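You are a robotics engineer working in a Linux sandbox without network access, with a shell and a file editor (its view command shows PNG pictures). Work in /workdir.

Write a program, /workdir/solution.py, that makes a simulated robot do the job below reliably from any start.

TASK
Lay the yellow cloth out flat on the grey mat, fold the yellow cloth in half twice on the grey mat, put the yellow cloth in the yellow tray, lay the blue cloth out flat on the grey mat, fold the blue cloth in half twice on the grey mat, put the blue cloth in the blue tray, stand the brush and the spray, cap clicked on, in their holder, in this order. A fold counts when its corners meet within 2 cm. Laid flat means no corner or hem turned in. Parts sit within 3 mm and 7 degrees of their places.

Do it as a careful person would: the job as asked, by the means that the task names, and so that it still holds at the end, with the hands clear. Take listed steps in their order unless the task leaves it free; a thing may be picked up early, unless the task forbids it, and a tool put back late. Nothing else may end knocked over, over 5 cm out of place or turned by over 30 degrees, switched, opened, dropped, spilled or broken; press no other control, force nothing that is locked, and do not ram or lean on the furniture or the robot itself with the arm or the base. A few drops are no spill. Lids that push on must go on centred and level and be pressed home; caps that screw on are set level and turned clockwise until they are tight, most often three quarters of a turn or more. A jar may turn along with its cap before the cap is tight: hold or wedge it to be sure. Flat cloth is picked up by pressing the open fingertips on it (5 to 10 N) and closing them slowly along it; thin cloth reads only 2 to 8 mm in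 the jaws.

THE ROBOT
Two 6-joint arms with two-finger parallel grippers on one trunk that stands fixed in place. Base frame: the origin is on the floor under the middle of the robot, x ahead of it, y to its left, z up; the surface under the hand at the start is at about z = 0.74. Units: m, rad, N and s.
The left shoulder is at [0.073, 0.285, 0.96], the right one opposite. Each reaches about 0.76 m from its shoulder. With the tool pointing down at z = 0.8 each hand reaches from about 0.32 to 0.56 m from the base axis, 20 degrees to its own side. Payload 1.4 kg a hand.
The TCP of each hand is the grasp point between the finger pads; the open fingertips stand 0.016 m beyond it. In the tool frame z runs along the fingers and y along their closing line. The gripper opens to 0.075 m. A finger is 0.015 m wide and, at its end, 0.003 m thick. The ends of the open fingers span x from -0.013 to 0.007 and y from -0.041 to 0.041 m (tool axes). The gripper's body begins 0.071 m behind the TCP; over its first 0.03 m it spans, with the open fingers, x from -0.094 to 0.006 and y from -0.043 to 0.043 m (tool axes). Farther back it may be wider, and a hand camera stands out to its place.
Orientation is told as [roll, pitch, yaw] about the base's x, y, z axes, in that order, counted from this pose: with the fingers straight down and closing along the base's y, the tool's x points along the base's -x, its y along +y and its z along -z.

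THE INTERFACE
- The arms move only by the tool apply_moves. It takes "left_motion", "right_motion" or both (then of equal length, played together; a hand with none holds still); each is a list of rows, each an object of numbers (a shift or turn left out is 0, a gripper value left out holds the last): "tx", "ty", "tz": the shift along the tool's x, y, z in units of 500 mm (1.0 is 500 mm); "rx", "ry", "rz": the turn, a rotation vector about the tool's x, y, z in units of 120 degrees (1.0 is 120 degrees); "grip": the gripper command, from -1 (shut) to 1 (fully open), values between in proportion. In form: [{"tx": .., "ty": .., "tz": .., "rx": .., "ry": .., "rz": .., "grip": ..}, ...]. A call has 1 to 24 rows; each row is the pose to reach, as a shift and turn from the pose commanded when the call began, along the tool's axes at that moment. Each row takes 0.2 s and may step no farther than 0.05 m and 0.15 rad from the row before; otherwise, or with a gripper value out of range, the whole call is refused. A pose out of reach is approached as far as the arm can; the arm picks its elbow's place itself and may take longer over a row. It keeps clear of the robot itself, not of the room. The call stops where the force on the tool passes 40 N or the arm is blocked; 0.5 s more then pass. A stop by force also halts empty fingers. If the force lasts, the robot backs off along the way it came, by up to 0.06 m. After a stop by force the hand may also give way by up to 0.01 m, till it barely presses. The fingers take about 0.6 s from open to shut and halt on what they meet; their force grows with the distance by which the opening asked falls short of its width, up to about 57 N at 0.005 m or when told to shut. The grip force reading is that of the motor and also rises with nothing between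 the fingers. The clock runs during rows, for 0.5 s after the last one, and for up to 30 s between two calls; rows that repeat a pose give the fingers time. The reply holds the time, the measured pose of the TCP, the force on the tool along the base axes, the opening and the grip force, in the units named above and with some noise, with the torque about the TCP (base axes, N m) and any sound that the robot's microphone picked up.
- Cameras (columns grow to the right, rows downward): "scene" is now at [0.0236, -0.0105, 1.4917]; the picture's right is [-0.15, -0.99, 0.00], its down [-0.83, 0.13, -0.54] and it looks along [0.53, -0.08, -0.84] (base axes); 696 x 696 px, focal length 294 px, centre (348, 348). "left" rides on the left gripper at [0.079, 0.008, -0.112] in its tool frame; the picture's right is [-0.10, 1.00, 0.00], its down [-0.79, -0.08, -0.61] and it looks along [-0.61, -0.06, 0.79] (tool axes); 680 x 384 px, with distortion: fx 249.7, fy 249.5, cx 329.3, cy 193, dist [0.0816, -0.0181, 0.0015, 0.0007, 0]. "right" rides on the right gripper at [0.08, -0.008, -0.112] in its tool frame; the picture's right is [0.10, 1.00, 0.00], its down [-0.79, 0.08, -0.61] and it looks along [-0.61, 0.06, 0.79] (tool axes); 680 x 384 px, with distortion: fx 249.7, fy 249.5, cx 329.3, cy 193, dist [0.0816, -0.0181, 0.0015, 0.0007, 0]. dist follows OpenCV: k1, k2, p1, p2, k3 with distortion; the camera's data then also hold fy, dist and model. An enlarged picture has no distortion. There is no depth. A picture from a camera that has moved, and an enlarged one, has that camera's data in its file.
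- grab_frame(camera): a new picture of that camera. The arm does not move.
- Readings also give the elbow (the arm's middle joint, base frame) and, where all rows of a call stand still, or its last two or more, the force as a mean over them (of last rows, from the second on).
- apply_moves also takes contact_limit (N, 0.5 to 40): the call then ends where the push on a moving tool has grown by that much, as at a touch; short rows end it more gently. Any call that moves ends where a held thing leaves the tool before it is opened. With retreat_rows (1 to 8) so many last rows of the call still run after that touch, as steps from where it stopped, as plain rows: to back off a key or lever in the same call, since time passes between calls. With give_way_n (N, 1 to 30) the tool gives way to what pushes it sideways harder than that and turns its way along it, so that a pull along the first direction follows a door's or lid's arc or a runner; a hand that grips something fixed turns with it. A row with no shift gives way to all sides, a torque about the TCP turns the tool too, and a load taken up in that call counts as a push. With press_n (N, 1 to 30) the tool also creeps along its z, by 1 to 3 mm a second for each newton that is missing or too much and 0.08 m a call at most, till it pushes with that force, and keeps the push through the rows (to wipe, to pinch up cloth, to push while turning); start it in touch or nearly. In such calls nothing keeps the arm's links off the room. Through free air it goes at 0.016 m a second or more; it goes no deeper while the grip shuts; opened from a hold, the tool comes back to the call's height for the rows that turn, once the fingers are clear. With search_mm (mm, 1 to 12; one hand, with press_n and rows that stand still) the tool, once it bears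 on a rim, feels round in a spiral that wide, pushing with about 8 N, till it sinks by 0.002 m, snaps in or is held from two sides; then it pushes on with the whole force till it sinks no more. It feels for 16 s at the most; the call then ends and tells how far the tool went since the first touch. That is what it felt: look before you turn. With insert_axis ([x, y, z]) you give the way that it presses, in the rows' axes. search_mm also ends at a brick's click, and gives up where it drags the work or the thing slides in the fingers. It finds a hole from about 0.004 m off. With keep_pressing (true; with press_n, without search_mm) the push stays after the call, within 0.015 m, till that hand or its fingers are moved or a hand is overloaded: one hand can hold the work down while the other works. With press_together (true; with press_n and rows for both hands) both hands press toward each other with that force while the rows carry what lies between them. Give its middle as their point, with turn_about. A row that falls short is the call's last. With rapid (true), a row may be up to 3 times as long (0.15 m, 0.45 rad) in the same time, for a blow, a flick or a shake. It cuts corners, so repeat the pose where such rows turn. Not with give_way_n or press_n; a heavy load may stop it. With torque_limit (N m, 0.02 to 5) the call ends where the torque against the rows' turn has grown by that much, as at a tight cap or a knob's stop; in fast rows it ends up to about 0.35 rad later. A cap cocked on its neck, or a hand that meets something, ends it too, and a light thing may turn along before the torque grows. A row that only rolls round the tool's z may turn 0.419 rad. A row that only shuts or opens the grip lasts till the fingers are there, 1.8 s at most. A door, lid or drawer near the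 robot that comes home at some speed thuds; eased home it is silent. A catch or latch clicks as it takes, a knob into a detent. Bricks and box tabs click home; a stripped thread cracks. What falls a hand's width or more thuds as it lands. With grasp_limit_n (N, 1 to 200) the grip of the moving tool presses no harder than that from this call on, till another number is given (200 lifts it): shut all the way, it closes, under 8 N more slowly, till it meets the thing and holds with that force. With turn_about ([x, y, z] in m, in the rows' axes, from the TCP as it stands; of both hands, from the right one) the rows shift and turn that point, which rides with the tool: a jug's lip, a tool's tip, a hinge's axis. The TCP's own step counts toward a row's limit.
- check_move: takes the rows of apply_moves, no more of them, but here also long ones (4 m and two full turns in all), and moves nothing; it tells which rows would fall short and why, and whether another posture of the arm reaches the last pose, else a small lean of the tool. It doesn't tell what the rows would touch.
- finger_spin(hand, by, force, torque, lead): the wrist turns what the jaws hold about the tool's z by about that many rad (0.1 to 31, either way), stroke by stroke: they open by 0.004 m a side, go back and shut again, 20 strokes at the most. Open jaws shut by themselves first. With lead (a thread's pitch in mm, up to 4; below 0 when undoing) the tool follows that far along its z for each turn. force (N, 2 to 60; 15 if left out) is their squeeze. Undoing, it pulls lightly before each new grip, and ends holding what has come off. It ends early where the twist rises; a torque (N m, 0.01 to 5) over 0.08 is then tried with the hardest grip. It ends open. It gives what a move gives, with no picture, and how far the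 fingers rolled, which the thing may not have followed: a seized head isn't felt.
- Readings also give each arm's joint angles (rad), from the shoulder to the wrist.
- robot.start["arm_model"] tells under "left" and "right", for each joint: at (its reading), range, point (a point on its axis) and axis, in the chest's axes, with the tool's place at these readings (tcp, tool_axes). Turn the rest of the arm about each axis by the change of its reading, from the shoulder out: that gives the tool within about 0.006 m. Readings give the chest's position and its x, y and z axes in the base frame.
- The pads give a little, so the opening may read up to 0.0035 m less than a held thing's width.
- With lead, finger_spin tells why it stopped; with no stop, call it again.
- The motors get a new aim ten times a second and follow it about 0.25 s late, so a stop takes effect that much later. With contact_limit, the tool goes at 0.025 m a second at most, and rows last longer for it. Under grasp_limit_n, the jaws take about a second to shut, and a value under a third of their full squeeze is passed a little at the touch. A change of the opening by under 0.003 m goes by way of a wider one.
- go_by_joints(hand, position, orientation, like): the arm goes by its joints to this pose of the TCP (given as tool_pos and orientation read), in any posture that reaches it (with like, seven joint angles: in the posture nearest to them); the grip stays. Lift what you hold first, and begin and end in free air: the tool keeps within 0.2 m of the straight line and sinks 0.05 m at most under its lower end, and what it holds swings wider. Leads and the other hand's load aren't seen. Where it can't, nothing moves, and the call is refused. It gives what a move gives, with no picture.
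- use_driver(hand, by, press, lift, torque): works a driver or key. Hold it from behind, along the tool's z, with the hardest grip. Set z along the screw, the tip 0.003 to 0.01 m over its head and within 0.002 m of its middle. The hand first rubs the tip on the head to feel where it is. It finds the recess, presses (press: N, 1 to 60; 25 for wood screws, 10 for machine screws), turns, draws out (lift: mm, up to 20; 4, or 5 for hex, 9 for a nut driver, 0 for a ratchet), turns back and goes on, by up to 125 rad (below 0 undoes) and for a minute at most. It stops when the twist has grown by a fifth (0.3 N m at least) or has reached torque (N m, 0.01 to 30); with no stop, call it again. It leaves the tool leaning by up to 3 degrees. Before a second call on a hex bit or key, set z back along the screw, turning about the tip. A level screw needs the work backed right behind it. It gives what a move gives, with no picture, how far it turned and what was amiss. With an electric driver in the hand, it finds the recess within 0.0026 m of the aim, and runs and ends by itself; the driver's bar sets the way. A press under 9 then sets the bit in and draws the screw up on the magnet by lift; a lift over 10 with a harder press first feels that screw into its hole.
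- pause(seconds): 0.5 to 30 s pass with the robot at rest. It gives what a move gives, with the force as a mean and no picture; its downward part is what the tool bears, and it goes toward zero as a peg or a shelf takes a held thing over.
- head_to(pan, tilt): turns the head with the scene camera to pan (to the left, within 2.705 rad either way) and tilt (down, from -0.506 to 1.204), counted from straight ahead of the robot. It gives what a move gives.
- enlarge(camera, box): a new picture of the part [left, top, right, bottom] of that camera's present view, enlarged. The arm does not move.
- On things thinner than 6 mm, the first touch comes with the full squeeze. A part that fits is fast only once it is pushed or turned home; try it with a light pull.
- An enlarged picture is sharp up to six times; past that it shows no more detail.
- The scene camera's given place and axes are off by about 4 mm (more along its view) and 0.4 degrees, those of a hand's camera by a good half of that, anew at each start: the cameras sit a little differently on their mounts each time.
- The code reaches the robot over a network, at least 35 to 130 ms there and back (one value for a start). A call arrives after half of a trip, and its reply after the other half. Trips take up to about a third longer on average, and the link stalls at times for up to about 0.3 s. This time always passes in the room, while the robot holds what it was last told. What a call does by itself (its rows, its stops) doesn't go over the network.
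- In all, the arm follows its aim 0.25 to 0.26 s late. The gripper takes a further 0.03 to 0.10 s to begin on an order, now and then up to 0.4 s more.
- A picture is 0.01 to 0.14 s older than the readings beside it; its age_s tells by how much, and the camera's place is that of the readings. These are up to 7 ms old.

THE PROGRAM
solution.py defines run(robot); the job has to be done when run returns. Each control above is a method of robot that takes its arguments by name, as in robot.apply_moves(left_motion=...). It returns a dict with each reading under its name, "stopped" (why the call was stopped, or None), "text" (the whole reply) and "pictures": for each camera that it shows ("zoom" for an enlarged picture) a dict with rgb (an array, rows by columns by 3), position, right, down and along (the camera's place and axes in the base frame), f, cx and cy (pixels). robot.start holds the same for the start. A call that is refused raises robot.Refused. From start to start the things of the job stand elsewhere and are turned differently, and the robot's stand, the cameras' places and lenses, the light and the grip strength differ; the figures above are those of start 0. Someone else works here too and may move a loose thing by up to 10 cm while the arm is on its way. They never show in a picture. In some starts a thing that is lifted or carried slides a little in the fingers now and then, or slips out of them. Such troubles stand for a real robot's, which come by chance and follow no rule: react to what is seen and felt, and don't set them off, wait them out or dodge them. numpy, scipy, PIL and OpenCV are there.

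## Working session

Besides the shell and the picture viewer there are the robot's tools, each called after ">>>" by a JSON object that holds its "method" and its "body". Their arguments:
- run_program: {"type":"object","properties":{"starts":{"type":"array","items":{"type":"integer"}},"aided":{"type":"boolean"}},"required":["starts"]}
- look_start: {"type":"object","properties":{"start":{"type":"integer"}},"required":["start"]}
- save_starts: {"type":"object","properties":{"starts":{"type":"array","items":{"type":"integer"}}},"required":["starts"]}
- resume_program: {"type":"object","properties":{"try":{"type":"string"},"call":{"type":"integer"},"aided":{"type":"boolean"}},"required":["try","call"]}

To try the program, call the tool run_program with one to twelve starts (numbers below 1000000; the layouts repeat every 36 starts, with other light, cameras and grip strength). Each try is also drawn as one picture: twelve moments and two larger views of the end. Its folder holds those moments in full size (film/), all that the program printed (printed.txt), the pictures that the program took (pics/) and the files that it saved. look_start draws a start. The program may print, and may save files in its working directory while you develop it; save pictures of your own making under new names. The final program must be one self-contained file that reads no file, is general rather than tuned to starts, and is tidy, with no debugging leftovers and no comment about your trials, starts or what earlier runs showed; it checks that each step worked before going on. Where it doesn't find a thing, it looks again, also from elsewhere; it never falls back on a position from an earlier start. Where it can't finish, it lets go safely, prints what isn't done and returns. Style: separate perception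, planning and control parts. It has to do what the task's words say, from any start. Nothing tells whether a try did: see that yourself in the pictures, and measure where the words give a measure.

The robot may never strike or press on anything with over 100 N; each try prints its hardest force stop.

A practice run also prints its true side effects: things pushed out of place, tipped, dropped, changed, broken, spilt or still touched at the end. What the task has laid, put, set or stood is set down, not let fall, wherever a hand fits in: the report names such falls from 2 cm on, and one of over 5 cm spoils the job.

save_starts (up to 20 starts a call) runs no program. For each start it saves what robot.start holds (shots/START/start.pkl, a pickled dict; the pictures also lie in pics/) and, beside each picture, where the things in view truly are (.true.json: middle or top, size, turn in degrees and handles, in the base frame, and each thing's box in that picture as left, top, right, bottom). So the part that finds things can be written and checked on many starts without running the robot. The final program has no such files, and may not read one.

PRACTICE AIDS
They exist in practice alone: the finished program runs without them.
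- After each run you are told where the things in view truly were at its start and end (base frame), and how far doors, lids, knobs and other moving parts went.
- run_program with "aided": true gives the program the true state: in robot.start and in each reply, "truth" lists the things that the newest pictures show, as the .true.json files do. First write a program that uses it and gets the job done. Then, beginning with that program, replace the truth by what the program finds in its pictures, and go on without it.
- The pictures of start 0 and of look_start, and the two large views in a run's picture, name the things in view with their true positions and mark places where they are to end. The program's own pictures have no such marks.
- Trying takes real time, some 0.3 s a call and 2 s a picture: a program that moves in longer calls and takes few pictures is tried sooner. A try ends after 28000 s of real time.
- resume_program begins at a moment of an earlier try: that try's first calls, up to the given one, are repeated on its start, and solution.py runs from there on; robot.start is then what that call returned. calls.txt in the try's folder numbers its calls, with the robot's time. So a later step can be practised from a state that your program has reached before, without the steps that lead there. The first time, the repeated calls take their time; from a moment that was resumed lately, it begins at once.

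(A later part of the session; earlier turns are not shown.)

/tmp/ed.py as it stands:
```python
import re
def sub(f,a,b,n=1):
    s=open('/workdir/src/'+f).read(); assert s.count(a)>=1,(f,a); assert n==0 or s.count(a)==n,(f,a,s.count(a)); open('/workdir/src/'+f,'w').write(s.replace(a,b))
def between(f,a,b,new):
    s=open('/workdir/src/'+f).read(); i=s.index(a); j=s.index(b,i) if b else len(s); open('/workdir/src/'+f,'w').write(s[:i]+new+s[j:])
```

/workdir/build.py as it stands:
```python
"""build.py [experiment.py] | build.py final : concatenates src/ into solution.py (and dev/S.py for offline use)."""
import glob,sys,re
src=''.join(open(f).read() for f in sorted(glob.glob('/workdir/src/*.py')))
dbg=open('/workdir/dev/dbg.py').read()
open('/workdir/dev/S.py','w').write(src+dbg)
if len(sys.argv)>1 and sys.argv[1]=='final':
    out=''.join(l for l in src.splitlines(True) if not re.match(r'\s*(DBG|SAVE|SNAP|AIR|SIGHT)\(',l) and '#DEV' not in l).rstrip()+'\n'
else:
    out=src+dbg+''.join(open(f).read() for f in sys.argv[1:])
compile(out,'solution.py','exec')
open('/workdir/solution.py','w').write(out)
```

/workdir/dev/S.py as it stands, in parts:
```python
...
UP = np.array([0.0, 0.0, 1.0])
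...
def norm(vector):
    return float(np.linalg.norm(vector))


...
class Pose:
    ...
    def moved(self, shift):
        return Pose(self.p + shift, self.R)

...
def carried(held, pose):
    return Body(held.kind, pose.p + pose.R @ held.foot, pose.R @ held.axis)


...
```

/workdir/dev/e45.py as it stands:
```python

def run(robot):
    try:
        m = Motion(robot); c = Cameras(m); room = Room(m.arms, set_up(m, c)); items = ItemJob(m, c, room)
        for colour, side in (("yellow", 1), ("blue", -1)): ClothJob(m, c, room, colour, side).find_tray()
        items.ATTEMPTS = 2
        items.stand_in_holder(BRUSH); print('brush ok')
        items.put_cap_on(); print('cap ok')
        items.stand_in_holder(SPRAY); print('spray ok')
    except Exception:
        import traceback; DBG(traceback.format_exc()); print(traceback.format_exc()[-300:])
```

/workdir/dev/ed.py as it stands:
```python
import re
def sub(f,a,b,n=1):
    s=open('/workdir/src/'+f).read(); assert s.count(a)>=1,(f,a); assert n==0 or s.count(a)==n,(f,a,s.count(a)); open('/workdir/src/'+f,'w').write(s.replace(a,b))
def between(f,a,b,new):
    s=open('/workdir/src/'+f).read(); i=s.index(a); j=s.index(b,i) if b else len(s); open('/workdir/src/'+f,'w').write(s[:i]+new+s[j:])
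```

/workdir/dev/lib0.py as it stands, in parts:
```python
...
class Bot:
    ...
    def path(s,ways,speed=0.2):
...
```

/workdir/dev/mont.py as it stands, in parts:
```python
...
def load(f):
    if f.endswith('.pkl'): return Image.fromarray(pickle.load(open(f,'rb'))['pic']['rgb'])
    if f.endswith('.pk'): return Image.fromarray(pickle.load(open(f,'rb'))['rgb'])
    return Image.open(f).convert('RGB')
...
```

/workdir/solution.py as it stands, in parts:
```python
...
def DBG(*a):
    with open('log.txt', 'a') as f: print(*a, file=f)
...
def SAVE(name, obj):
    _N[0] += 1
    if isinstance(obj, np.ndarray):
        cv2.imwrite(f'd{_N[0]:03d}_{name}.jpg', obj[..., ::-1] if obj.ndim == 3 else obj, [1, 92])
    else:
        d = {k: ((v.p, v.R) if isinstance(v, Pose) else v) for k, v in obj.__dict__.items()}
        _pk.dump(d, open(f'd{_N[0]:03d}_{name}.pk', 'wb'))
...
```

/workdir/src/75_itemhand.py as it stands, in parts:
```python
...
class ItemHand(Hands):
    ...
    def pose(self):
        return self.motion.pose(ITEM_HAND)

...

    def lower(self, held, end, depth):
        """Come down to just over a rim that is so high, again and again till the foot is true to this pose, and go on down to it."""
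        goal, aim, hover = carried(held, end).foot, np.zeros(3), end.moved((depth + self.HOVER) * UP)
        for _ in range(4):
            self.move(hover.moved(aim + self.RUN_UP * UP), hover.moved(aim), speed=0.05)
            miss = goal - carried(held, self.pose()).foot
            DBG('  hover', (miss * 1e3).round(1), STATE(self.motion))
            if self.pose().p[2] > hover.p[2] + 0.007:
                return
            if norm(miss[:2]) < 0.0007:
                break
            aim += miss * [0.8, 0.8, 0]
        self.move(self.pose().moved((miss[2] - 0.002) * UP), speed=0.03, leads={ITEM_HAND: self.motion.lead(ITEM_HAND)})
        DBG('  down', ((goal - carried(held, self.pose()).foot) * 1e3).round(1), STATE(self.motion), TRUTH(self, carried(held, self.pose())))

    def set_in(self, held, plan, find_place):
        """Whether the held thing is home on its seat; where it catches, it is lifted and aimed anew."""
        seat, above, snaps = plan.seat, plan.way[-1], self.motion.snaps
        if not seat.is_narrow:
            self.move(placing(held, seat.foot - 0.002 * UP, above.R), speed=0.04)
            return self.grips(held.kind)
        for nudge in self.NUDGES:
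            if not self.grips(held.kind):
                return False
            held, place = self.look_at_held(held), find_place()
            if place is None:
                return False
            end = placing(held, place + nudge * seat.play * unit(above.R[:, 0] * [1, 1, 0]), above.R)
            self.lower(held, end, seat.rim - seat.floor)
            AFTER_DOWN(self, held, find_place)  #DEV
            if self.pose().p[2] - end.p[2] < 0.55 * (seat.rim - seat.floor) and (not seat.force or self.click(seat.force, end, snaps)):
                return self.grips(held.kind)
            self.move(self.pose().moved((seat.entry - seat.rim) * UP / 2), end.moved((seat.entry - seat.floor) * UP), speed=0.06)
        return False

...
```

View /tmp/a.png

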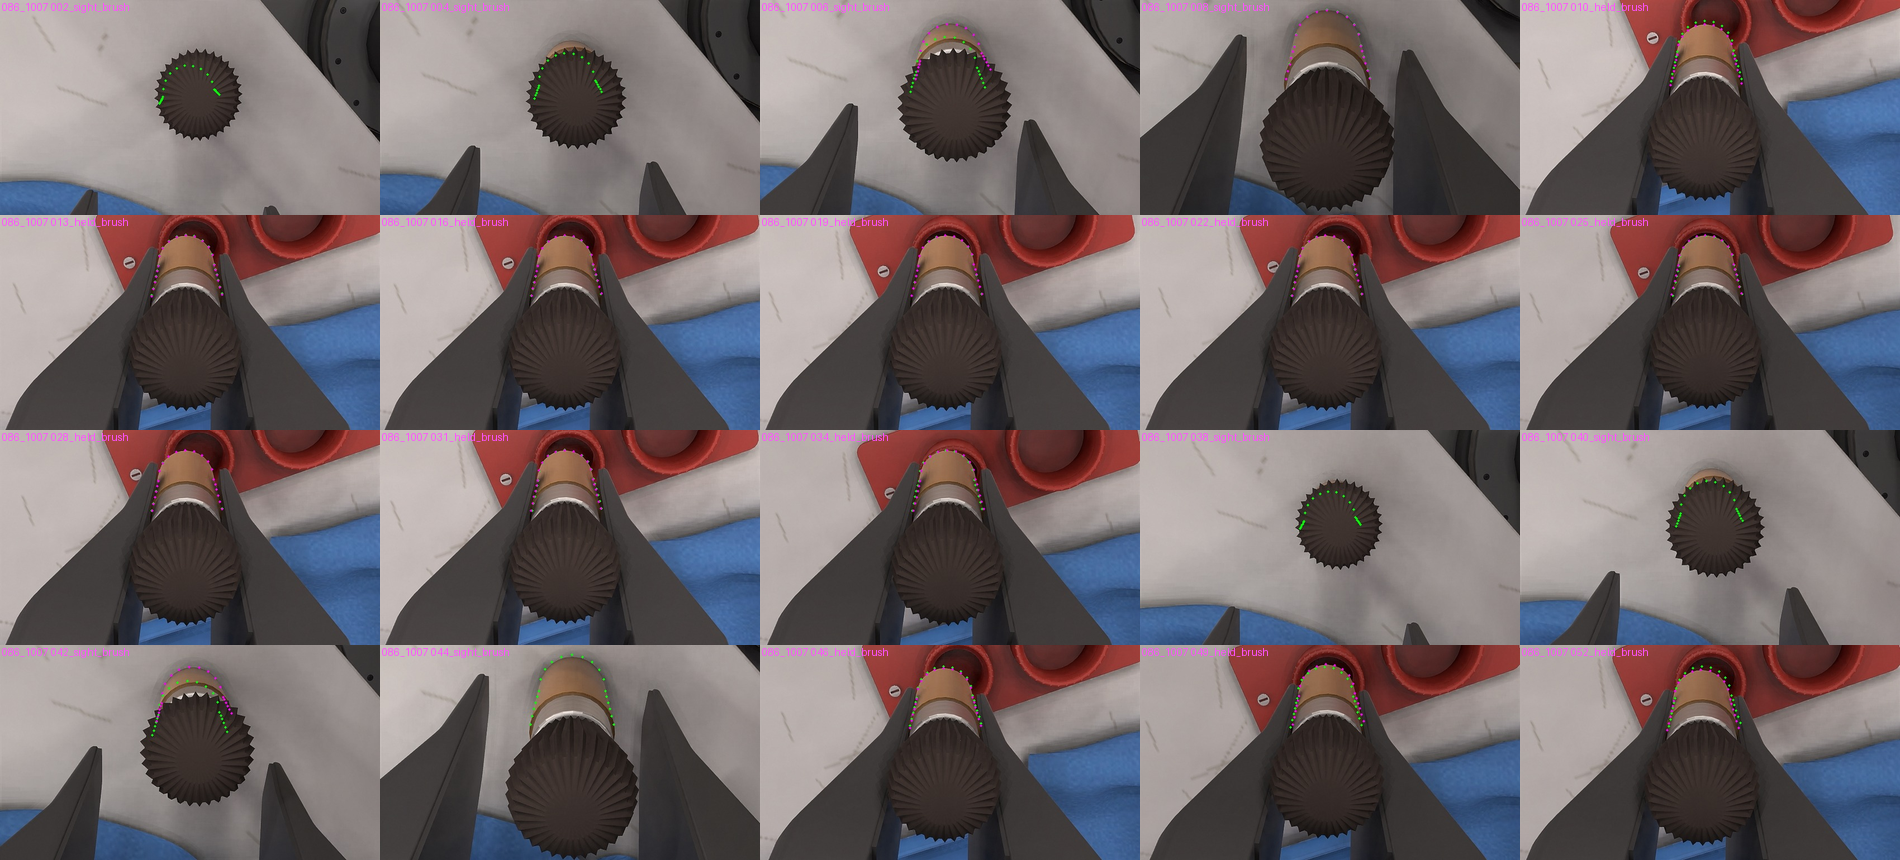

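```bash
cd /workdir; grep -n "HOLDER_RIM\b.*=\|HOLDER_FLOOR.*=" src/*.py | head -3; head -32 runs/086_start1007/log.txt | cut -c1-220; sed -n '/^class Motion/,/^class Cameras/p' src/50_control.py; grep -h "hover" runs/084_*/log.txt | awk -F'[][]' '{split($2,a," "); print int(a[3])}' | sort -n | uniq -c | tr '\n' ';'
```

```text
src/35_items.py:22:HOLDER_HALF, HOLDER_FLOOR, HOLDER_RIM = np.array([0.065, 0.027]), 0.003, 0.022
left 7 sightings, last err [-0.27 -0.59 -0.06] [-2.3  0.3 -2.6] True
right 7 sightings, last err [ 0.19 -0.41  0.17] [-1.6  0.5 -1.5] True
 TRAY yellow [0.142 0.273] -1.0
 TRAY blue [ 0.139 -0.273] -0.0
look {'brush': [0.2574, -0.2129, 0.0], 'spray': [0.3337, -0.4288, 0.0], 'cap': [0.2552, -0.3711, 0.0]} [#39 t=43.6 real=41]
  sight brush expected [0.2574, -0.2129, 0.0] seen None
  sight brush expected [0.2574, -0.2129, 0.0] seen None
 lookout 0.3 False
  sight brush expected [0.2574, -0.2129, 0.0] seen ([-4.1, -2.1, 0.0], [0.2533, -0.215, 0.0], 0.24)
 lookout 0.6 True
  sight brush expected [0.2533, -0.215, 0.0] seen ([0.1, 0.1, 0.0], [0.2533, -0.2149, 0.0], 0.54)
 took brush [-12.9   1.3  41.5] [ 0.296 -0.006 -0.955] r [ 0.25 -0.22] z=26.5 tilt=-0.2 w=21.0 g=54 F=[-1.  0.  1.] t=57.8 #55
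 carried r [ 0.475 -0.329] z=73.6 tilt=-1.3 w=21.0 g=54 F=[-6.  1. -0.] t=61.4 #56
  held brush expected [0.4775, -0.3246, 0.0469] seen ([0.5, 1.2, 0.0], [0.4781, -0.3234, 0.0469], 0.52)
  holder (array([-3., -2.]), np.float64(-0.2))
  hover [ -3.   -2.2 -30.4] r [ 0.472 -0.332] z=60.1 tilt=-1.0 w=21.0 g=54 F=[4. 1. 1.] t=63.0 #61
  held brush expected [0.4751, -0.3282, 0.0417] seen ([0.1, 0.2, 0.0], [0.4752, -0.328, 0.0417], 0.62)
  holder (array([-3.1, -2. ]), np.float64(-0.3))
  hover [ -3.8  -2.7 -31.9] r [ 0.473 -0.332] z=61.6 tilt=-1.2 w=21.0 g=54 F=[-4. -1.  0.] t=66.2 #67
  held brush expected [0.4741, -0.3281, 0.044] seen ([-0.1, -0.0, 0.0], [0.474, -0.3282, 0.044], 0.65)
  holder (array([-3.2, -1.8]), np.float64(-0.2))
  hover [ -4.2  -1.5 -31.9] r [ 0.472 -0.335] z=61.6 tilt=-1.3 w=21.0 g=54 F=[5. 1. 2.] t=69.4 #73
  held brush expected [0.4708, -0.3308, 0.0427] seen ([-0.1, -0.0, 0.0], [0.4707, -0.3308, 0.0427], 0.56)
  holder (array([-3.1, -1.8]), np.float64(-0.2))
  hover [ -4.4   1.4 -33.9] r [ 0.474 -0.333] z=63.7 tilt=-1.3 w=21.0 g=54 F=[-1. -0.  3.] t=72.7 #79
  held brush expected [0.476, -0.3281, 0.0422] seen ([-0.1, 0.1, 0.0], [0.4759, -0.328, 0.0422], 0.61)
  holder (array([-3. ,  0.1]), np.float64(0.0))
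  hover [ -3.8  -0.6 -31.3] r [ 0.471 -0.336] z=61.0 tilt=-1.1 w=21.0 g=54 F=[-1. -0.  1.] t=76.3 #85
  held brush expected [0.4699, -0.3315, 0.0419] seen ([0.1, -0.3, 0.0], [0.47, -0.3318, 0.0419], 0.48)
  holder (array([-3.3, -1.8]), np.float64(-0.2))
  hover [ -4.1   1.5 -32.8] r [ 0.475 -0.331] z=62.5 tilt=-1.5 w=21.0 g=55 F=[0. 0. 2.] t=79.7 #91
  held brush expected [0.4779, -0.3253, 0.0448] seen ([-0.0, 0.1, 0.0], [0.4778, -0.3252, 0.0448], 0.55)
class Motion:
    """Moves the hands between true poses, keeping track of what is commanded."""

    def __init__(self, robot):
        self.robot = robot
        self.reply = robot.start
        self.arms = {hand: Arm(hand) for hand in HANDS}
        self.command = {hand: self.reading(hand) for hand in HANDS}
        self.adrift = dict.fromkeys(HANDS, False)
        self.snaps = 0  # how many have been heard
        self.opening = {hand: FULL_OPENING if self.width(hand) > 0.07 else self.width(hand) for hand in HANDS}

    def call(self, name, **arguments):
        reply = getattr(self.robot, name)(**arguments)
        if "left_tool_pos" in reply:
            self.reply = reply
        self.snaps += bool(re.search("heard:.*(snap|click)", reply["text"]))
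        return reply

    def reading(self, hand):
        turn = Rotation.from_euler("xyz", self.reply[hand + "_orientation"]).as_matrix()
        return Pose(np.array(self.reply[hand + "_tool_pos"], float), turn @ POINTING_DOWN)

    def pose(self, hand):
        return self.arms[hand].true_pose(self.reading(hand))

    def width(self, hand):
        return self.reply[hand + "_gripper_width"]

    def squeeze(self, hand):
        return self.reply[hand + "_gripper_force"]

    def force(self, hand):
        return np.array(self.reply[hand + "_force"], float)

    def _rows(self, hand, steps):
        start, rows = self.command[hand], []
        for pose, opening in steps:
            shift = start.R.T @ (pose.p - start.p) / 0.5
            turn = rot_vector(start.R.T @ pose.R) / np.radians(120)
            values = map(float, (*shift, *turn, grip_value(opening)))
            rows.append(dict(zip(("tx", "ty", "tz", "rx", "ry", "rz", "grip"), values)))
        return rows

    def _short_rows(self, rows, scale):
        """The rows cut up so that none steps too far, each with the number of the row that it came from."""
        last, result = self.command, []
        for number, row in enumerate(rows):
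            poses = {hand: self.arms[hand].within_reach(pose) for hand, (pose, _) in row.items()}
            count = 1 + int(max(max(norm(pose.p - last[hand].p) / 0.049, norm(rot_vector(last[hand].R.T @ pose.R)) / 0.147)
                                for hand, pose in poses.items()) / scale)
            result += [(number, {hand: (last[hand].towards(pose, (k + 1) / count), row[hand][1]) for hand, pose in poses.items()})
                       for k in range(count)]
            last = poses
        return result

    def play(self, steps, persist=False, **options):
        """Run rows of (commanded pose, opening) per hand. Returns why they ended early, or None.

        With persist they go on after a row that falls short or in which the jaws come up empty.
        """
        rows = [{hand: way[min(k, len(way) - 1)] for hand, way in steps.items()} for k in range(max(map(len, steps.values())))]
        while rows:
            short = self._short_rows(rows, 3 if options.get("rapid") else 1)
            numbers, part = zip(*short[:MAX_ROWS])
            reply = self.call("apply_moves", **{hand + "_motion": self._rows(hand, [row[hand] for row in part])
                                                for hand in steps}, **options)
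            cut = reply["stopped"] or " ".join(f"{key} {reply[key]}" for key in reply if "out of reach" in key)
            row = re.search(r"row (\d+)", cut)
            done = int(np.clip(int(row.group(1)), 1, len(part))) if row else len(part)
            for hand in steps:
                self.command[hand], self.opening[hand] = part[done - 1][hand]
            for hand in HANDS:
                if reply["stopped"] or f"{hand} hand" in cut:
                    only_turned = not reply["stopped"] and all(float(way) < 0.002 for way in re.findall(r"short by ([\d.]+) m", cut) or [1])
                    self.command[hand] = Pose((self.command[hand] if only_turned else self.reading(hand)).p, self.reading(hand).R)
                    self.adrift[hand] |= not reply["stopped"]
            if cut and not (persist and ("out of reach" in cut or "left the tool" in cut)):
                return cut
            rows = rows[numbers[done - 1] + 1:] if cut else [row for _, row in short[MAX_ROWS:]]
        return None

    def resume_command(self, hand):
        """In free air, command the pose anew if a row has fallen short or the hand is far from it."""
        if self.adrift[hand] or norm(self.lead(hand).p) > 0.025:
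            command = self.command[hand]
            angles = Rotation.from_matrix(command.R @ POINTING_DOWN).as_euler("xyz")
            try:
                self.call("go_by_joints", hand=hand, position=command.p.tolist(), orientation=angles.tolist(),
                          like=list(self.reply[hand + "_joint angles"]))
                self.adrift[hand] = False
            except self.robot.Refused:
                pass

    def steps(self, ways, speed, openings=None, leads=None):
        """Rows through the true poses in ways, all hands passing theirs together."""
        rows = {hand: [] for hand in ways}
        last, passed = dict(self.command), {hand: self.reading(hand) for hand in ways}
        for poses in zip(*ways.values()):
            aims = {hand: self.arms[hand].reading_for(pose) for hand, pose in zip(ways, poses)}
            goal = {hand: aim.led(leads[hand]) if leads else self.arms[hand].overcoming(passed[hand], aim)
                    for hand, aim in aims.items()}
            passed = aims
            count = max(max(norm(goal[hand].p - last[hand].p) / (speed * ROW_TIME),
                            norm(rot_vector(last[hand].R.T @ goal[hand].R)) / 0.14) for hand in ways)
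            count = max(1, int(np.ceil(count)))
            for hand in ways:
                opening = (openings or {}).get(hand, self.opening[hand])
                rows[hand] += [(last[hand].towards(goal[hand], (k + 1) / count), opening) for k in range(count)]
            last.update(goal)
        return rows

    def move(self, ways, speed=0.22, openings=None, leads=None, **options):
        return self.play(self.steps(ways, speed, openings, leads), **options)

    def travel(self, ways, openings=None, **options):
        """Go through these true poses in free air, turning the joints evenly."""
        rows = {hand: [] for hand in ways}
        last = {hand: self.arms[hand].joints(self.command[hand]) for hand in ways}
        for poses in zip(*ways.values()):
            goal = {hand: self.arms[hand].joints(self.arms[hand].reading_for(pose)) for hand, pose in zip(ways, poses)}
            for count in itertools.count(1):
                part = {hand: [self.arms[hand].chain(q)[0] for q in np.linspace(last[hand], goal[hand], count + 1)]
                        for hand in ways}
                if all(norm(b.p - a.p) < 0.06 and norm(rot_vector(a.R.T @ b.R)) < 0.24
                       for way in part.values() for a, b in zip(way, way[1:])):
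                    break
            for hand in ways:
                rows[hand] += [(pose, (openings or {}).get(hand, self.opening[hand])) for pose in part[hand][1:]]
            last = goal
        for hand, way in rows.items():
            (end, opening), before = way.pop(), way[-1][0] if way else self.command[hand]
            way += [(before.towards(end, share), opening) for share in (0.55, 0.85, 1.0, 1.0)]
        return self.play(rows, rapid=True, **options)

    def lead(self, hand):
        """How far the command is ahead of the reading."""
        command, reading = self.command[hand], self.reading(hand)
        return Pose(command.p - reading.p, command.R @ reading.R.T)

    def press(self, poses, force):
        """From just above, press down at these true poses. Returns the leads that keep the push."""
        lags = {hand: self.lead(hand) for hand in poses}
        leads = {hand: lags[hand].led(self.arms[hand].give(pose, -force * UP)) for hand, pose in poses.items()}
        rows = self.steps({hand: [pose] for hand, pose in poses.items()}, 0.1, leads=lags)
        for hand, pose in poses.items():
            touch, opening = rows[hand][-1]
            push = self.arms[hand].reading_for(pose).led(leads[hand])
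            rows[hand] += [(touch, opening), (push, opening)]
        self.play(rows)
        return leads

    def settle(self, goals, reach=0.0015, turn=0.006, tries=4):
        """Push the commands on until the hands, which trail them, stand at these true poses."""
        goals = {hand: self.arms[hand].reading_for(pose) for hand, pose in goals.items()}
        for _ in range(tries):
            steps = {}
            for hand, goal in goals.items():
                arm, now = self.arms[hand], self.reading(hand)
                if norm(goal.tip - now.tip) > reach or norm(rot_vector(goal.R @ now.R.T)) > turn:
                    q, aimed = arm.joints(now), arm.joints(self.command[hand])
                    error = np.clip(arm.joints(goal) - q, -0.03, 0.03)
                    lead = np.sign(error) * np.clip(np.sign(error) * (aimed - q), 0.6 * arm.LAG, 3 * arm.LAG)
                    aim = arm.chain(np.where(abs(error) > min(0.0012, reach), q + error + lead, aimed))[0]
                    steps[hand] = [(aim, self.opening[hand])]
            if not steps:
                return None
            cut = self.play(steps)
            if cut:
                return cut
        return None

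    def grip(self, openings, rows=1, **options):
        """Take the jaws to these openings evenly, with the hands standing still."""
        return self.play({hand: [(self.command[hand], self.opening[hand] + (goal - self.opening[hand]) * (k + 1) / rows)
                                 for k in range(rows)] for hand, goal in openings.items()}, **options)


class Cameras:
      1 -27;      8 -25;     12 -24;     14 -23;     30 -22;     31 -21;     11 -20;      6 -19;      5 -18;     23 -17;     19 -16;     13 -15;      3 -14;      7 -13;      6 -12;      3 -11;      1 -10;
```

```bash
cd /workdir; cat > /tmp/p.py <<'EOF'
import sys; sys.path.insert(0,'dev')
from ed import *
f='75_itemhand.py'
sub(f,'''    def lower(self, held, end, depth):
        """Come down to just over a rim that is so high, again and again till the foot is true to this pose, and go on down to it."""
        goal, aim, hover = carried(held, end).foot, np.zeros(3), end.moved((depth + self.HOVER) * UP)
''','''    def lower(self, held, end, seat):
        """Come down to just over the seat's rim, again and again till the foot is true to this pose, and go on down to it."""
        goal, aim, hover = carried(held, end).foot, np.zeros(3), end.moved((seat.rim - seat.floor + self.HOVER) * UP)
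''')
sub(f,'''            if self.pose().p[2] > hover.p[2] + 0.007:
                return
            if norm(miss[:2]) < 0.0007:
                break
''','''            too_high = self.pose().p[2] - hover.p[2]
            if too_high > (0.007 if seat.on else 0.016):
                return
            if too_high > 0.005 and not seat.on:  # nothing stands over a socket's rim, so the arm only trails
                aim -= 0.6 * too_high * UP
            elif norm(miss[:2]) < 0.0007:
                break
''')
sub(f,'self.lower(held, end, seat.rim - seat.floor)','self.lower(held, end, seat)')
EOF
python3 /tmp/p.py; grep -n "\.lower(" src/*.py; python3 build.py dev/e45.py; python3 -c "import solution"; ls runs/085_start1000/film
```

```text
src/75_itemhand.py:106:            self.lower(held, end, seat)
00_0s.png
01_74s.png
02_166s.png
03_398s.png
04_682s.png
05_934s.png
06_1283s.png
07_1755s.png
08_2275s.png
09_2797s.png
10_3268s.png
11_3739s.png
```

>>> {"method": "resume_program", "body": {"try": "085_start1007", "call": 1}}

```text
start 1007: the program ran to its end; ended at 169 s after 155 calls; force stops 0; side effects: none; picture: runs/087_start1007/film.png
truly, at the start (base frame, m): yellow cloth middle [0.366, 0.385, 0.753]; grey mat top [0.433, 0.11, 0.74], turned -90.0 degrees; yellow tray top [0.573, 0.382, 0.744], turned -90.0 degrees; blue cloth middle [0.369, -0.186, 0.754]; blue tray top [0.573, -0.162, 0.744], turned -90.0 degrees; screen spray middle [0.336, -0.431, 0.786], turned -112.0 degrees; dust brush middle [0.26, -0.215, 0.787], turned 71.0 degrees; spray cap middle [0.258, -0.374, 0.754], turned 170.0 degrees; parcel box right front ear middle [0.297, -0.601, 0.741], turned to -0.0 degrees (shut 90.0, open 0.0); parcel box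 inner wall middle [0.418, -0.548, 0.741], turned to -0.0 degrees (shut 90.0, open 0.0); parcel box wall top middle [0.418, -0.575, 0.741], turned to -0.0 degrees (shut 90.0, open 0.0); parcel box front wall middle [0.418, -0.603, 0.741], turned to -0.0 degrees (shut 90.0, open 0.0); mended phone middle [0.468, -0.465, 0.748], turned -174.0 degrees; parcel box right side middle [0.297, -0.693, 0.741], turned to 0.0 degrees (shut 90.0, open 0.0); parcel box middle [0.418, -0.693, 0.741], turned -180.0 degrees; parcel box right back ear middle [0.298, -0.784, 0.741], turned to 0.0 degrees (shut 90.0, open 0.0)
truly, at the end (base frame, m): yellow cloth middle [0.366, 0.385, 0.753]; grey mat top [0.433, 0.11, 0.74], turned -90.0 degrees; yellow tray top [0.573, 0.382, 0.744], turned -90.0 degrees; blue cloth middle [0.37, -0.185, 0.753]; blue tray top [0.573, -0.162, 0.744], turned -90.0 degrees; screen spray middle [0.43, -0.33, 0.79], turned -91.0 degrees; dust brush middle [0.477, -0.331, 0.791], turned 93.0 degrees; spray cap middle [0.43, -0.33, 0.827], turned -123.0 degrees; mended phone middle [0.468, -0.465, 0.748], turned -174.0 degrees
truly, parts that move: parcel box right front ear turns from 90 (shut) to 0 (open) degrees: -0 at the start, -0 to -0 on the way, -0 at the end; parcel box inner wall turns from 90 (shut) to 0 (open) degrees: -0 at the start, -0 to -0 on the way, -0 at the end; parcel box wall top turns from 90 (shut) to 0 (open) degrees: -0 at the start, -0 to -0 on the way, -0 at the end; parcel box front wall turns from 90 (shut) to 0 (open) degrees: -0 at the start, -0 to -0 on the way, -0 at the end; parcel box right side turns from 90 (shut) to 0 (open) degrees: 0 at the start, 0 to 0 on the way, 0 at the end; parcel box right back ear turns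 from 90 (shut) to 0 (open) degrees: 0 at the start, 0 to 0 on the way, 0 at the end; parcel box left front ear turns from 90 (shut) to 0 (open) degrees: -0 at the start, -0 to -0 on the way, -0 at the end; parcel box left side turns from 90 (shut) to 0 (open) degrees: 0 at the start, 0 to 0 on the way, 0 at the end
brush ok
cap ok
spray ok
```

```bash
cd /workdir; python3 build.py final; grep -v "held \|holder (" runs/087_start1007/log.txt | cut -c1-200 | tail -60
```

```text
 TRAY blue [ 0.139 -0.273] -0.0
look {'brush': [0.2574, -0.2129, 0.0], 'spray': [0.3337, -0.4288, 0.0], 'cap': [0.2552, -0.3711, 0.0]} [#39 t=43.1 real=34]
  sight brush expected [0.2574, -0.2129, 0.0] seen None
  sight brush expected [0.2574, -0.2129, 0.0] seen ([-3.9, 3.3, 0.0], [0.2535, -0.2096, 0.0], -0.15)
 lookout 0.3 True
  sight brush expected [0.2535, -0.2096, 0.0] seen ([2.7, -3.2, 0.0], [0.2562, -0.2128, 0.0], -0.22)
 took brush [-9.5  1.9 43. ] [ 0.287 -0.004 -0.958] r [ 0.257 -0.215] z=27.1 tilt=-0.2 w=20.7 g=54 F=[ 0.  0. -1.] t=56.3 #53
 carried r [ 0.475 -0.329] z=73.5 tilt=-1.2 w=20.7 g=54 F=[-6. -0. -0.] t=59.9 #54
  hover [ -3.5  -0.1 -31.4] r [ 0.477 -0.328] z=61.6 tilt=-1.5 w=20.7 g=54 F=[3. 1. 1.] t=61.5 #59
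  hover [ -2.6   0.2 -26.9] r [ 0.476 -0.329] z=57.0 tilt=-1.6 w=20.7 g=54 F=[-0. -0.  1.] t=62.9 #60
  hover [ -0.4  -0.4 -26.6] r [ 0.474 -0.328] z=56.8 tilt=-1.3 w=20.7 g=54 F=[-1. -1.  2.] t=64.7 #61
  down [ 0.6 -0.9 -0.8] r [ 0.473 -0.327] z=31.0 tilt=-0.9 w=20.7 g=53 F=[-4. -0.  3.] t=66.2 #62 [0.4719, -0.3286, 0.0038]
  released [-0.7 -1.2  0.7] r [ 0.472 -0.328] z=32.9 tilt=-0.9 w=44.3 g=0 F=[-5. -0. -1.] t=67.9 #64
look {'brush': [0.4751, -0.327, 0.003], 'spray': [0.3337, -0.4288, 0.0], 'cap': [0.2552, -0.3711, 0.0]} [#67 t=72.1 real=55]
look {'brush': [0.4751, -0.327, 0.003], 'spray': [0.3337, -0.4288, 0.0], 'cap': [0.2552, -0.3711, 0.0]} [#68 t=72.1 real=56]
 aside cap [ 0.4197 -0.0966  0.74  ] True
 took cap [-7.5  2.9 24.1] [ 0.38  -0.01  -0.925] r [ 0.255 -0.376] z=8.6 tilt=-0.6 w=22.6 g=54 F=[-1.  2. -0.] t=83.3 #74
 carried r [ 0.426 -0.105] z=38.4 tilt=-1.0 w=22.6 g=54 F=[ 0. -0.  1.] t=86.9 #75
  released [ 0.  0. -0.] r [ 0.428 -0.102] z=16.2 tilt=-1.4 w=44.7 g=0 F=[-2. -2. -0.] t=90.2 #78
look {'brush': [0.4751, -0.327, 0.003], 'spray': [0.3338, -0.4287, 0.0], 'cap': [0.4306, -0.1055, 0.0]} [#81 t=94.4 real=69]
  sight cap expected [0.4306, -0.1055, 0.0] seen ([-1.0, 0.6, 0.0], [0.4296, -0.1049, 0.0], 0.98)
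  sight cap expected [0.4296, -0.1049, 0.0] seen ([0.9, -1.9, 0.0], [0.4305, -0.1067, 0.0], 1.0)
 took cap [ 5.7  0.5 22.3] [-0.202 -0.006 -0.979] r [ 0.435 -0.107] z=6.2 tilt=-0.3 w=22.8 g=54 F=[ 3.  1. -0.] t=104.3 #91
 carried r [ 0.337 -0.428] z=112.2 tilt=-0.3 w=22.8 g=54 F=[ 1. -0. -2.] t=107.9 #92
  sight spray expected [0.3338, -0.4287, 0.0] seen ([0.6, -0.4, 0.0], [0.3344, -0.4291, 0.0], 1.0)
  collar [-1.   0.   1.9]
  hover [ -0.9  -0.5 -22.9] r [ 0.338 -0.428] z=97.0 tilt=-0.6 w=22.8 g=54 F=[1. 0. 3.] t=109.9 #97
  hover [ -1.3  -0.1 -22.1] r [ 0.338 -0.428] z=96.2 tilt=-0.6 w=22.8 g=54 F=[-1.  0.  4.] t=111.7 #98
  hover [ -0.   -0.1 -22.5] r [ 0.337 -0.428] z=96.6 tilt=-0.7 w=22.8 g=54 F=[-0.  0.  2.] t=113.4 #99
  down [ -1.5   0.8 -10.9] r [ 0.339 -0.429] z=85.1 tilt=-0.8 w=22.8 g=54 F=[-2.  1. 12.] t=115.0 #100 [0.3349, -0.4299, 0.0788]
  sight spray expected [0.3338, -0.4287, 0.0] seen ([1.5, 0.4, 0.0], [0.3353, -0.4283, 0.0], 1.0)
  collar [-1.1  0.1  2.1]
  hover [  0.4   0.2 -22.9] r [ 0.337 -0.428] z=97.2 tilt=-0.6 w=22.8 g=54 F=[-0. -1.  2.] t=118.7 #106
  down [ -1.7   1.6 -11. ] r [ 0.339 -0.429] z=85.4 tilt=-0.8 w=22.8 g=54 F=[-2.  0. 11.] t=120.2 #107 [0.3359, -0.4297, 0.0791]
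  sight spray expected [0.3338, -0.4287, 0.0] seen ([1.3, 0.9, 0.0], [0.3351, -0.4278, 0.0], 1.0)
  collar [-0.9  0.   1.8]
  hover [ -1.   -1.1 -22.6] r [ 0.337 -0.426] z=96.7 tilt=-0.5 w=22.8 g=54 F=[ 2. -2.  2.] t=124.0 #113
  hover [ -2.2   1.1 -23.2] r [ 0.339 -0.428] z=97.2 tilt=-0.8 w=22.8 g=54 F=[-1.  0.  2.] t=125.3 #114
  sight spray expected [0.3338, -0.4287, 0.0] seen ([0.9, 0.0, 0.0], [0.3347, -0.4287, 0.0], 1.0)
  collar [-0.7  0.1  1.5]
  hover [ -1.5  -0.5 -20.9] r [ 0.34  -0.427] z=94.7 tilt=-0.5 w=22.8 g=54 F=[-0.  0.  2.] t=128.7 #120
  hover [ -1.1  -0.3 -21.7] r [ 0.34  -0.428] z=95.5 tilt=-0.6 w=22.8 g=54 F=[-1. -1.  2.] t=130.5 #121
  hover [ -0.1  -0.5 -21.3] r [ 0.339 -0.427] z=95.1 tilt=-0.5 w=22.8 g=54 F=[-4.  2.  0.] t=132.3 #122
  down [ 0.  -0.2 -1.2] r [ 0.339 -0.428] z=75.0 tilt=-0.5 w=22.8 g=54 F=[ 1. -0.  5.] t=133.7 #123 [0.3353, -0.4282, 0.0687]
   ! 124 apply_moves None ['heard: snap']
  pushed 20.0 [-1.  -0.1 -1.2] r [ 0.337 -0.428] z=73.8 tilt=-0.4 w=22.8 g=54 F=[-4.  2.  6.] t=135.4 #124
  released [-0.3  0.2 -0.1] r [ 0.337 -0.427] z=74.8 tilt=-0.6 w=44.7 g=0 F=[ 1. -0. -3.] t=137.4 #126
look {'brush': [0.4751, -0.327, 0.003], 'spray': [0.3338, -0.429, 0.0], 'cap': [0.3338, -0.429, 0.066]} [#129 t=140.9 real=105]
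look {'brush': [0.4751, -0.327, 0.003], 'spray': [0.3338, -0.4291, 0.0], 'cap': [0.3338, -0.4291, 0.066]} [#130 t=140.9 real=106]
  sight spray expected [0.3338, -0.4291, 0.0] seen ([-0.2, -2.1, 0.0], [0.3336, -0.4311, 0.0], 1.0)
  sight spray expected [0.3336, -0.4311, 0.0] seen ([0.0, 0.6, 0.0], [0.3336, -0.4305, 0.0], 1.0)
 took spray [ 4.5 -0.1 46.6] [-0.099  0.001 -0.995] r [ 0.335 -0.431] z=30.5 tilt=-0.1 w=30.6 g=54 F=[-2.  2.  1.] t=150.7 #140
 carried r [ 0.429 -0.326] z=74.0 tilt=-0.2 w=30.6 g=54 F=[ 3. -1.  1.] t=154.5 #141
  hover [ -2.4  -0.4 -30. ] r [ 0.431 -0.327] z=63.3 tilt=-0.2 w=30.6 g=54 F=[-4.  0.  1.] t=156.1 #146
  hover [ -1.7  -0.3 -26.6] r [ 0.43  -0.327] z=59.9 tilt=-0.2 w=30.6 g=54 F=[1. 0. 2.] t=157.7 #147
  hover [  0.8   0.6 -26.2] r [ 0.428 -0.328] z=59.5 tilt=-0.3 w=30.6 g=54 F=[0. 0. 1.] t=159.4 #148
  hover [  0.3   0.  -26. ] r [ 0.428 -0.327] z=59.3 tilt=-0.2 w=30.6 g=54 F=[-0.  1.  2.] t=161.2 #149
  down [ 0.1 -0.2 -0.5] r [ 0.429 -0.327] z=33.8 tilt=-0.2 w=30.6 g=54 F=[2. 1. 4.] t=162.8 #150 [0.4269, -0.3274, 0.0035]
  released [ 0.4  0.1 -0.1] r [ 0.429 -0.327] z=35.8 tilt=-0.6 w=53.5 g=0 F=[ 4. -1. -2.] t=164.7 #152
look {'brush': [0.4751, -0.327, 0.003], 'spray': [0.4266, -0.3268, 0.003], 'cap': [0.4266, -0.3268, 0.069]} [#155 t=168.7 real=124]
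```

```bash
cd /workdir; cp solution.py final2.py; diff final1.py final2.py; grep -c "DBG\|DEV\|SAVE(" solution.py; sed -n '/    def do(self/,$p' src/80_clothjob.py; python3 - <<'EOF'
from PIL import Image, ImageDraw
import glob
ims=[Image.open(f'runs/085_start{n}/film.png').convert('RGB') for n in range(1000,1010)]
print(ims[0].size)
EOF
```

```text
2474a2475
>     LOOKOUTS = (0.3, 0.6, 0.9)  # shares of the way to a grasp
2496a2498,2508
>     def sight_on_way(self, body, plan):
>         """The thing as seen from before the grasp, or from lower down where its top hides the rest; or None."""
>         seen = self.sight(body)[0]
>         for share in self.LOOKOUTS:
>             if seen or self.move(plan.before.towards(plan.grasp, share), speed=0.06):
>                 break
>             seen = self.sight(body, 0.012)[0]
>             if seen or share == self.LOOKOUTS[-1]:
>                 self.move(plan.before, speed=0.1)
>         return seen
> 
2500c2512
<         seen = self.approach({ITEM_HAND: plan.before}, {ITEM_HAND: opening}) and (body if plan.blind else self.sight(body)[0])
---
>         seen = self.approach({ITEM_HAND: plan.before}, {ITEM_HAND: opening}) and (body if plan.blind else self.sight_on_way(body, plan))
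2524,2526c2536,2538
<     def lower(self, held, end, depth):
<         """Come down to just over a rim that is so high, again and again till the foot is true to this pose, and go on down to it."""
<         goal, aim, hover = carried(held, end).foot, np.zeros(3), end.moved((depth + self.HOVER) * UP)
---
>     def lower(self, held, end, seat):
>         """Come down to just over the seat's rim, again and again till the foot is true to this pose, and go on down to it."""
>         goal, aim, hover = carried(held, end).foot, np.zeros(3), end.moved((seat.rim - seat.floor + self.HOVER) * UP)
2530c2542,2543
<             if self.pose().p[2] > hover.p[2] + 0.007:
---
>             too_high = self.pose().p[2] - hover.p[2]
>             if too_high > (0.007 if seat.on else 0.016):
2532c2545,2547
<             if norm(miss[:2]) < 0.0007:
---
>             if too_high > 0.005 and not seat.on:  # nothing stands over a socket's rim, so the arm only trails
>                 aim -= 0.6 * too_high * UP
>             elif norm(miss[:2]) < 0.0007:
2550c2565
<             self.lower(held, end, seat.rim - seat.floor)
---
>             self.lower(held, end, seat)
0
    def do(self):
        for count in itertools.count():
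            self.look()
            self.state = self.assess()
            DBG('STATE', self.state)
            if self.state == STOWED:
                return
            if count == self.ACTIONS or self.motion.reply["time_s"] > self.TIME_LIMIT:
                raise Failed(f"the {self.colour} cloth {self.STATES[self.state]}")
            DEV_HOOK(self)  #DEV
            (self.flatten, self.halve, self.quarter, self.even_out, self.stow)[self.state]()
(1280, 1000)
```

View /workdir/runs/085_start1005/film.png

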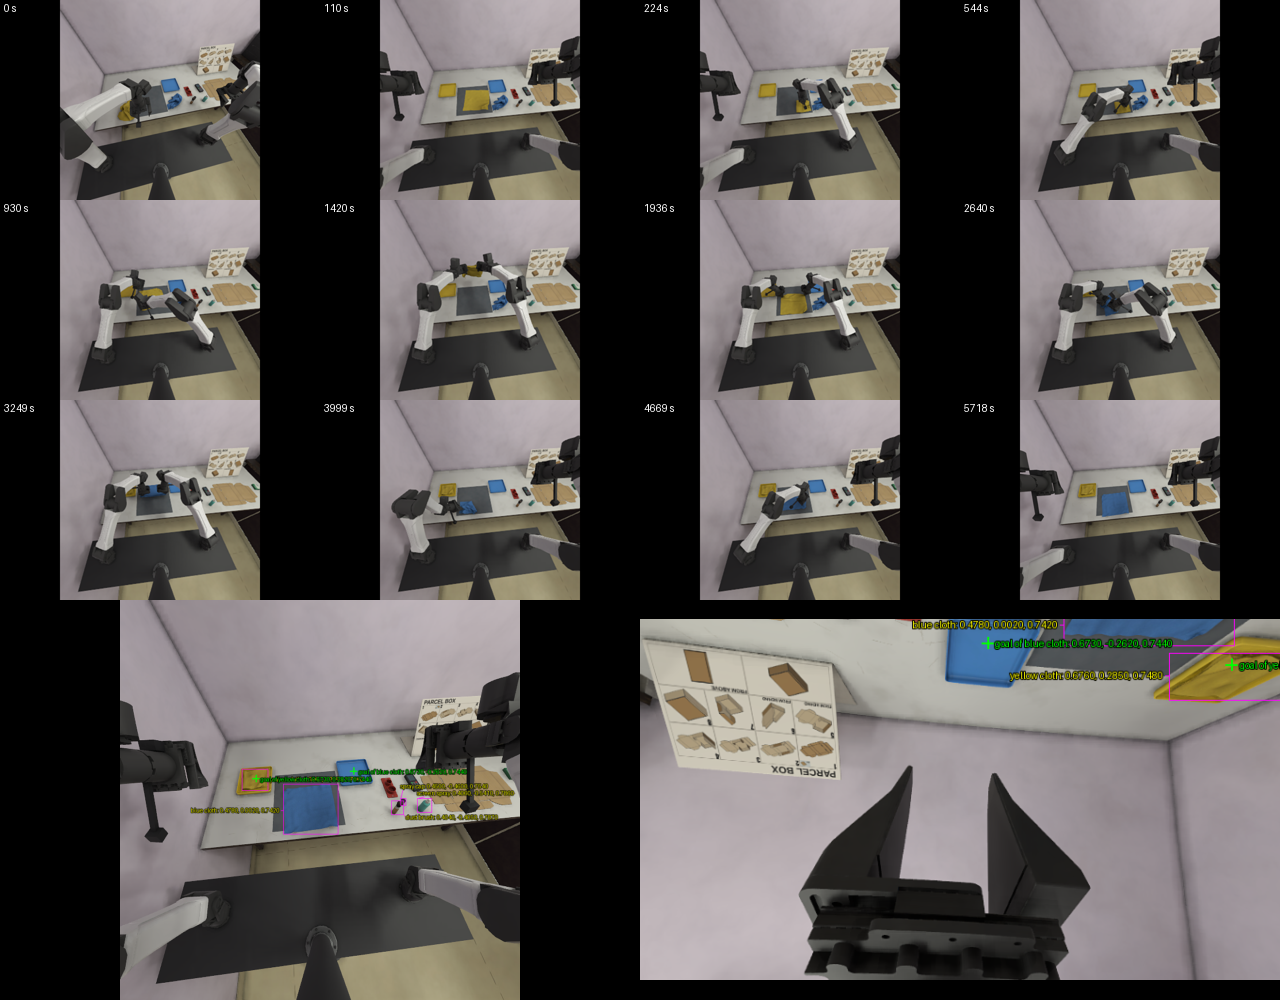

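```bash
cd /workdir; sed -n '/    def assess(self/,/^    def [a-z_]*(self/p' src/80_clothjob.py; sed -n '/    def look(self/,/^    def [b-z_]*(self/p' src/80_clothjob.py | head -50; cat runs/085_start1007/pics/$(ls runs/085_start1007/pics | grep zoom.json | tail -1) | head -c 700; echo
python3 - <<'EOF'
import glob, json, os, numpy as np, cv2
def scenes(n):
    out=[]
    for f in sorted(glob.glob(f'runs/085_start{n}/pics/*_zoom.json'), key=lambda f:int(os.path.basename(f).split('_')[0])):
        d=json.load(open(f))
        p=d.get('position') or d.get('pos')
        if p[2]>1.4: out.append((f[:-4]+'png',d))
    return out
def cell(f,label,w=320):
    im=cv2.imread(f); s=w/max(im.shape[:2]); im=cv2.resize(im,None,fx=s,fy=s,interpolation=cv2.INTER_AREA)
    c=np.zeros((w,w,3),np.uint8); c[:im.shape[0],:im.shape[1]]=im[:w,:w]
    cv2.putText(c,label,(3,14),0,0.5,(255,0,255),1); return c
rows=[cell(scenes(n)[-1][0],str(n),480) for n in (1000,1001,1002,1003,1004,1006,1008,1009)]
cv2.imwrite('/tmp/a.png',np.vstack([np.hstack(rows[:4]),np.hstack(rows[4:])]))
s=scenes(1005); print(len(s)); s=s[int(len(s)*0.42):]; idx=np.linspace(0,len(s)-1,54).astype(int)
c=[cell(s[i][0],os.path.basename(s[i][0])[:4],215) for i in idx]
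cv2.imwrite('/tmp/b.png',np.vstack([np.hstack(c[k:k+9]) for k in range(0,54,9)]))
EOF
grep -n "head_to" runs/085_start1007/calls.txt | tail -5; tail -62 runs/085_start1007/calls.txt | cut -c1-40 | tr '\n' ';'
```

```text
    def assess(self):
        """How far the job has got: a step on from before, as far as before, or back at the start."""
        cloth, quad = self.cloth, self.quad
        if self.state == QUARTERED and (cloth is None or is_stowed(cloth, quad, self.spine, self.crease, self.tray)):
            return STOWED
        if cloth is None:
            raise Failed(f"the {self.colour} cloth was not found")
        beyond = overhang(self.room.mat, cloth.outline)
        if self.state >= HALVED and self.crease is not None and has_quarter_size(quad, 0.01) and not lies_in(cloth, self.tray):
            return QUARTERED if is_quartered(cloth, quad, self.spine, self.crease) else UNEVEN
        if self.state >= FLAT and self.spine is not None and is_halved(cloth, quad, self.spine) and beyond < 0.02:
            return HALVED
        return FLAT if self.is_flat() and beyond < 0.002 else LOOSE

    def corner_key(self, k):
    def look(self):
        self.find_tray()
        cloth = find_cloth(self.overview, self.colour, self.tray)
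        if cloth is None and self.state != QUARTERED:
            cloth = self.cameras.glance(lambda view: find_cloth(view, self.colour, self.tray))
        if cloth:
            cloth = find_cloth(self.cameras.scene(cloth.outline[::10], 0.02, 0.02), self.colour, self.tray) or cloth
        elif self.empty:
            cloth = find_stowed_cloth(self.empty, self.tray_view(), self.colour)
        self.cloth, self.quad = cloth, cloth and Quad(cloth)
        SEEN(self, self.last)  #DEV

    def undisturbed(self):
{"position": [0.0241, -0.0071, 1.4918], "right": [-0.0999, -0.995, 0.0], "down": [-0.8364, 0.084, -0.5416], "along": [0.5389, -0.0541, -0.8407], "f": 940.6, "cx": 81.1, "cy": 257.2, "age_s": 0.09}
715
2:2 2.9 s head_to
605 820.1 s grab_frame;606 820.2 s enlarge;607 822.8 s apply_moves;608 822.9 s enlarge;609 823.9 s apply_moves;610 824.7 s apply_moves;611 825.9 s apply_moves;612 828.1 s apply_moves;613 829.0 s apply_moves;614 831.6 s apply_moves;615 831.7 s grab_frame;616 831.8 s enlarge;617 831.9 s enlarge;618 832.1 s enlarge;619 836.2 s apply_moves;620 836.2 s enlarge;621 837.3 s apply_moves;622 838.0 s apply_moves;623 838.8 s apply_moves;624 840.2 s apply_moves;625 842.5 s apply_moves;626 843.3 s apply_moves;627 848.7 s apply_moves;628 850.6 s apply_moves;629 851.4 s apply_moves;630 852.4 s apply_moves;631 853.5 s apply_moves;632 856.7 s apply_moves;633 856.8 s grab_frame;634 856.8 s enlarge;635 857.0 s enlarge;636 857.2 s enlarge;637 861.5 s apply_moves;638 861.5 s grab_frame;639 861.6 s enlarge;640 864.0 s apply_moves;641 864.1 s enlarge;642 868.2 s apply_moves;643 868.3 s grab_frame;644 868.3 s enlarge;645 870.7 s apply_moves;646 870.8 s enlarge;647 875.6 s apply_moves;648 875.6 s grab_frame;649 875.7 s enlarge;650 878.1 s apply_moves;651 878.2 s enlarge;652 882.2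 s apply_moves;653 882.2 s grab_frame;654 882.3 s enlarge;655 884.7 s apply_moves;656 884.8 s enlarge;657 888.7 s apply_moves;658 888.8 s grab_frame;659 888.9 s enlarge;660 891.3 s apply_moves;661 891.3 s enlarge;662 896.5 s apply_moves;663 896.5 s grab_frame;664 896.6 s enlarge;665 899.0 s apply_moves;666 899.0 s enlarge;
```

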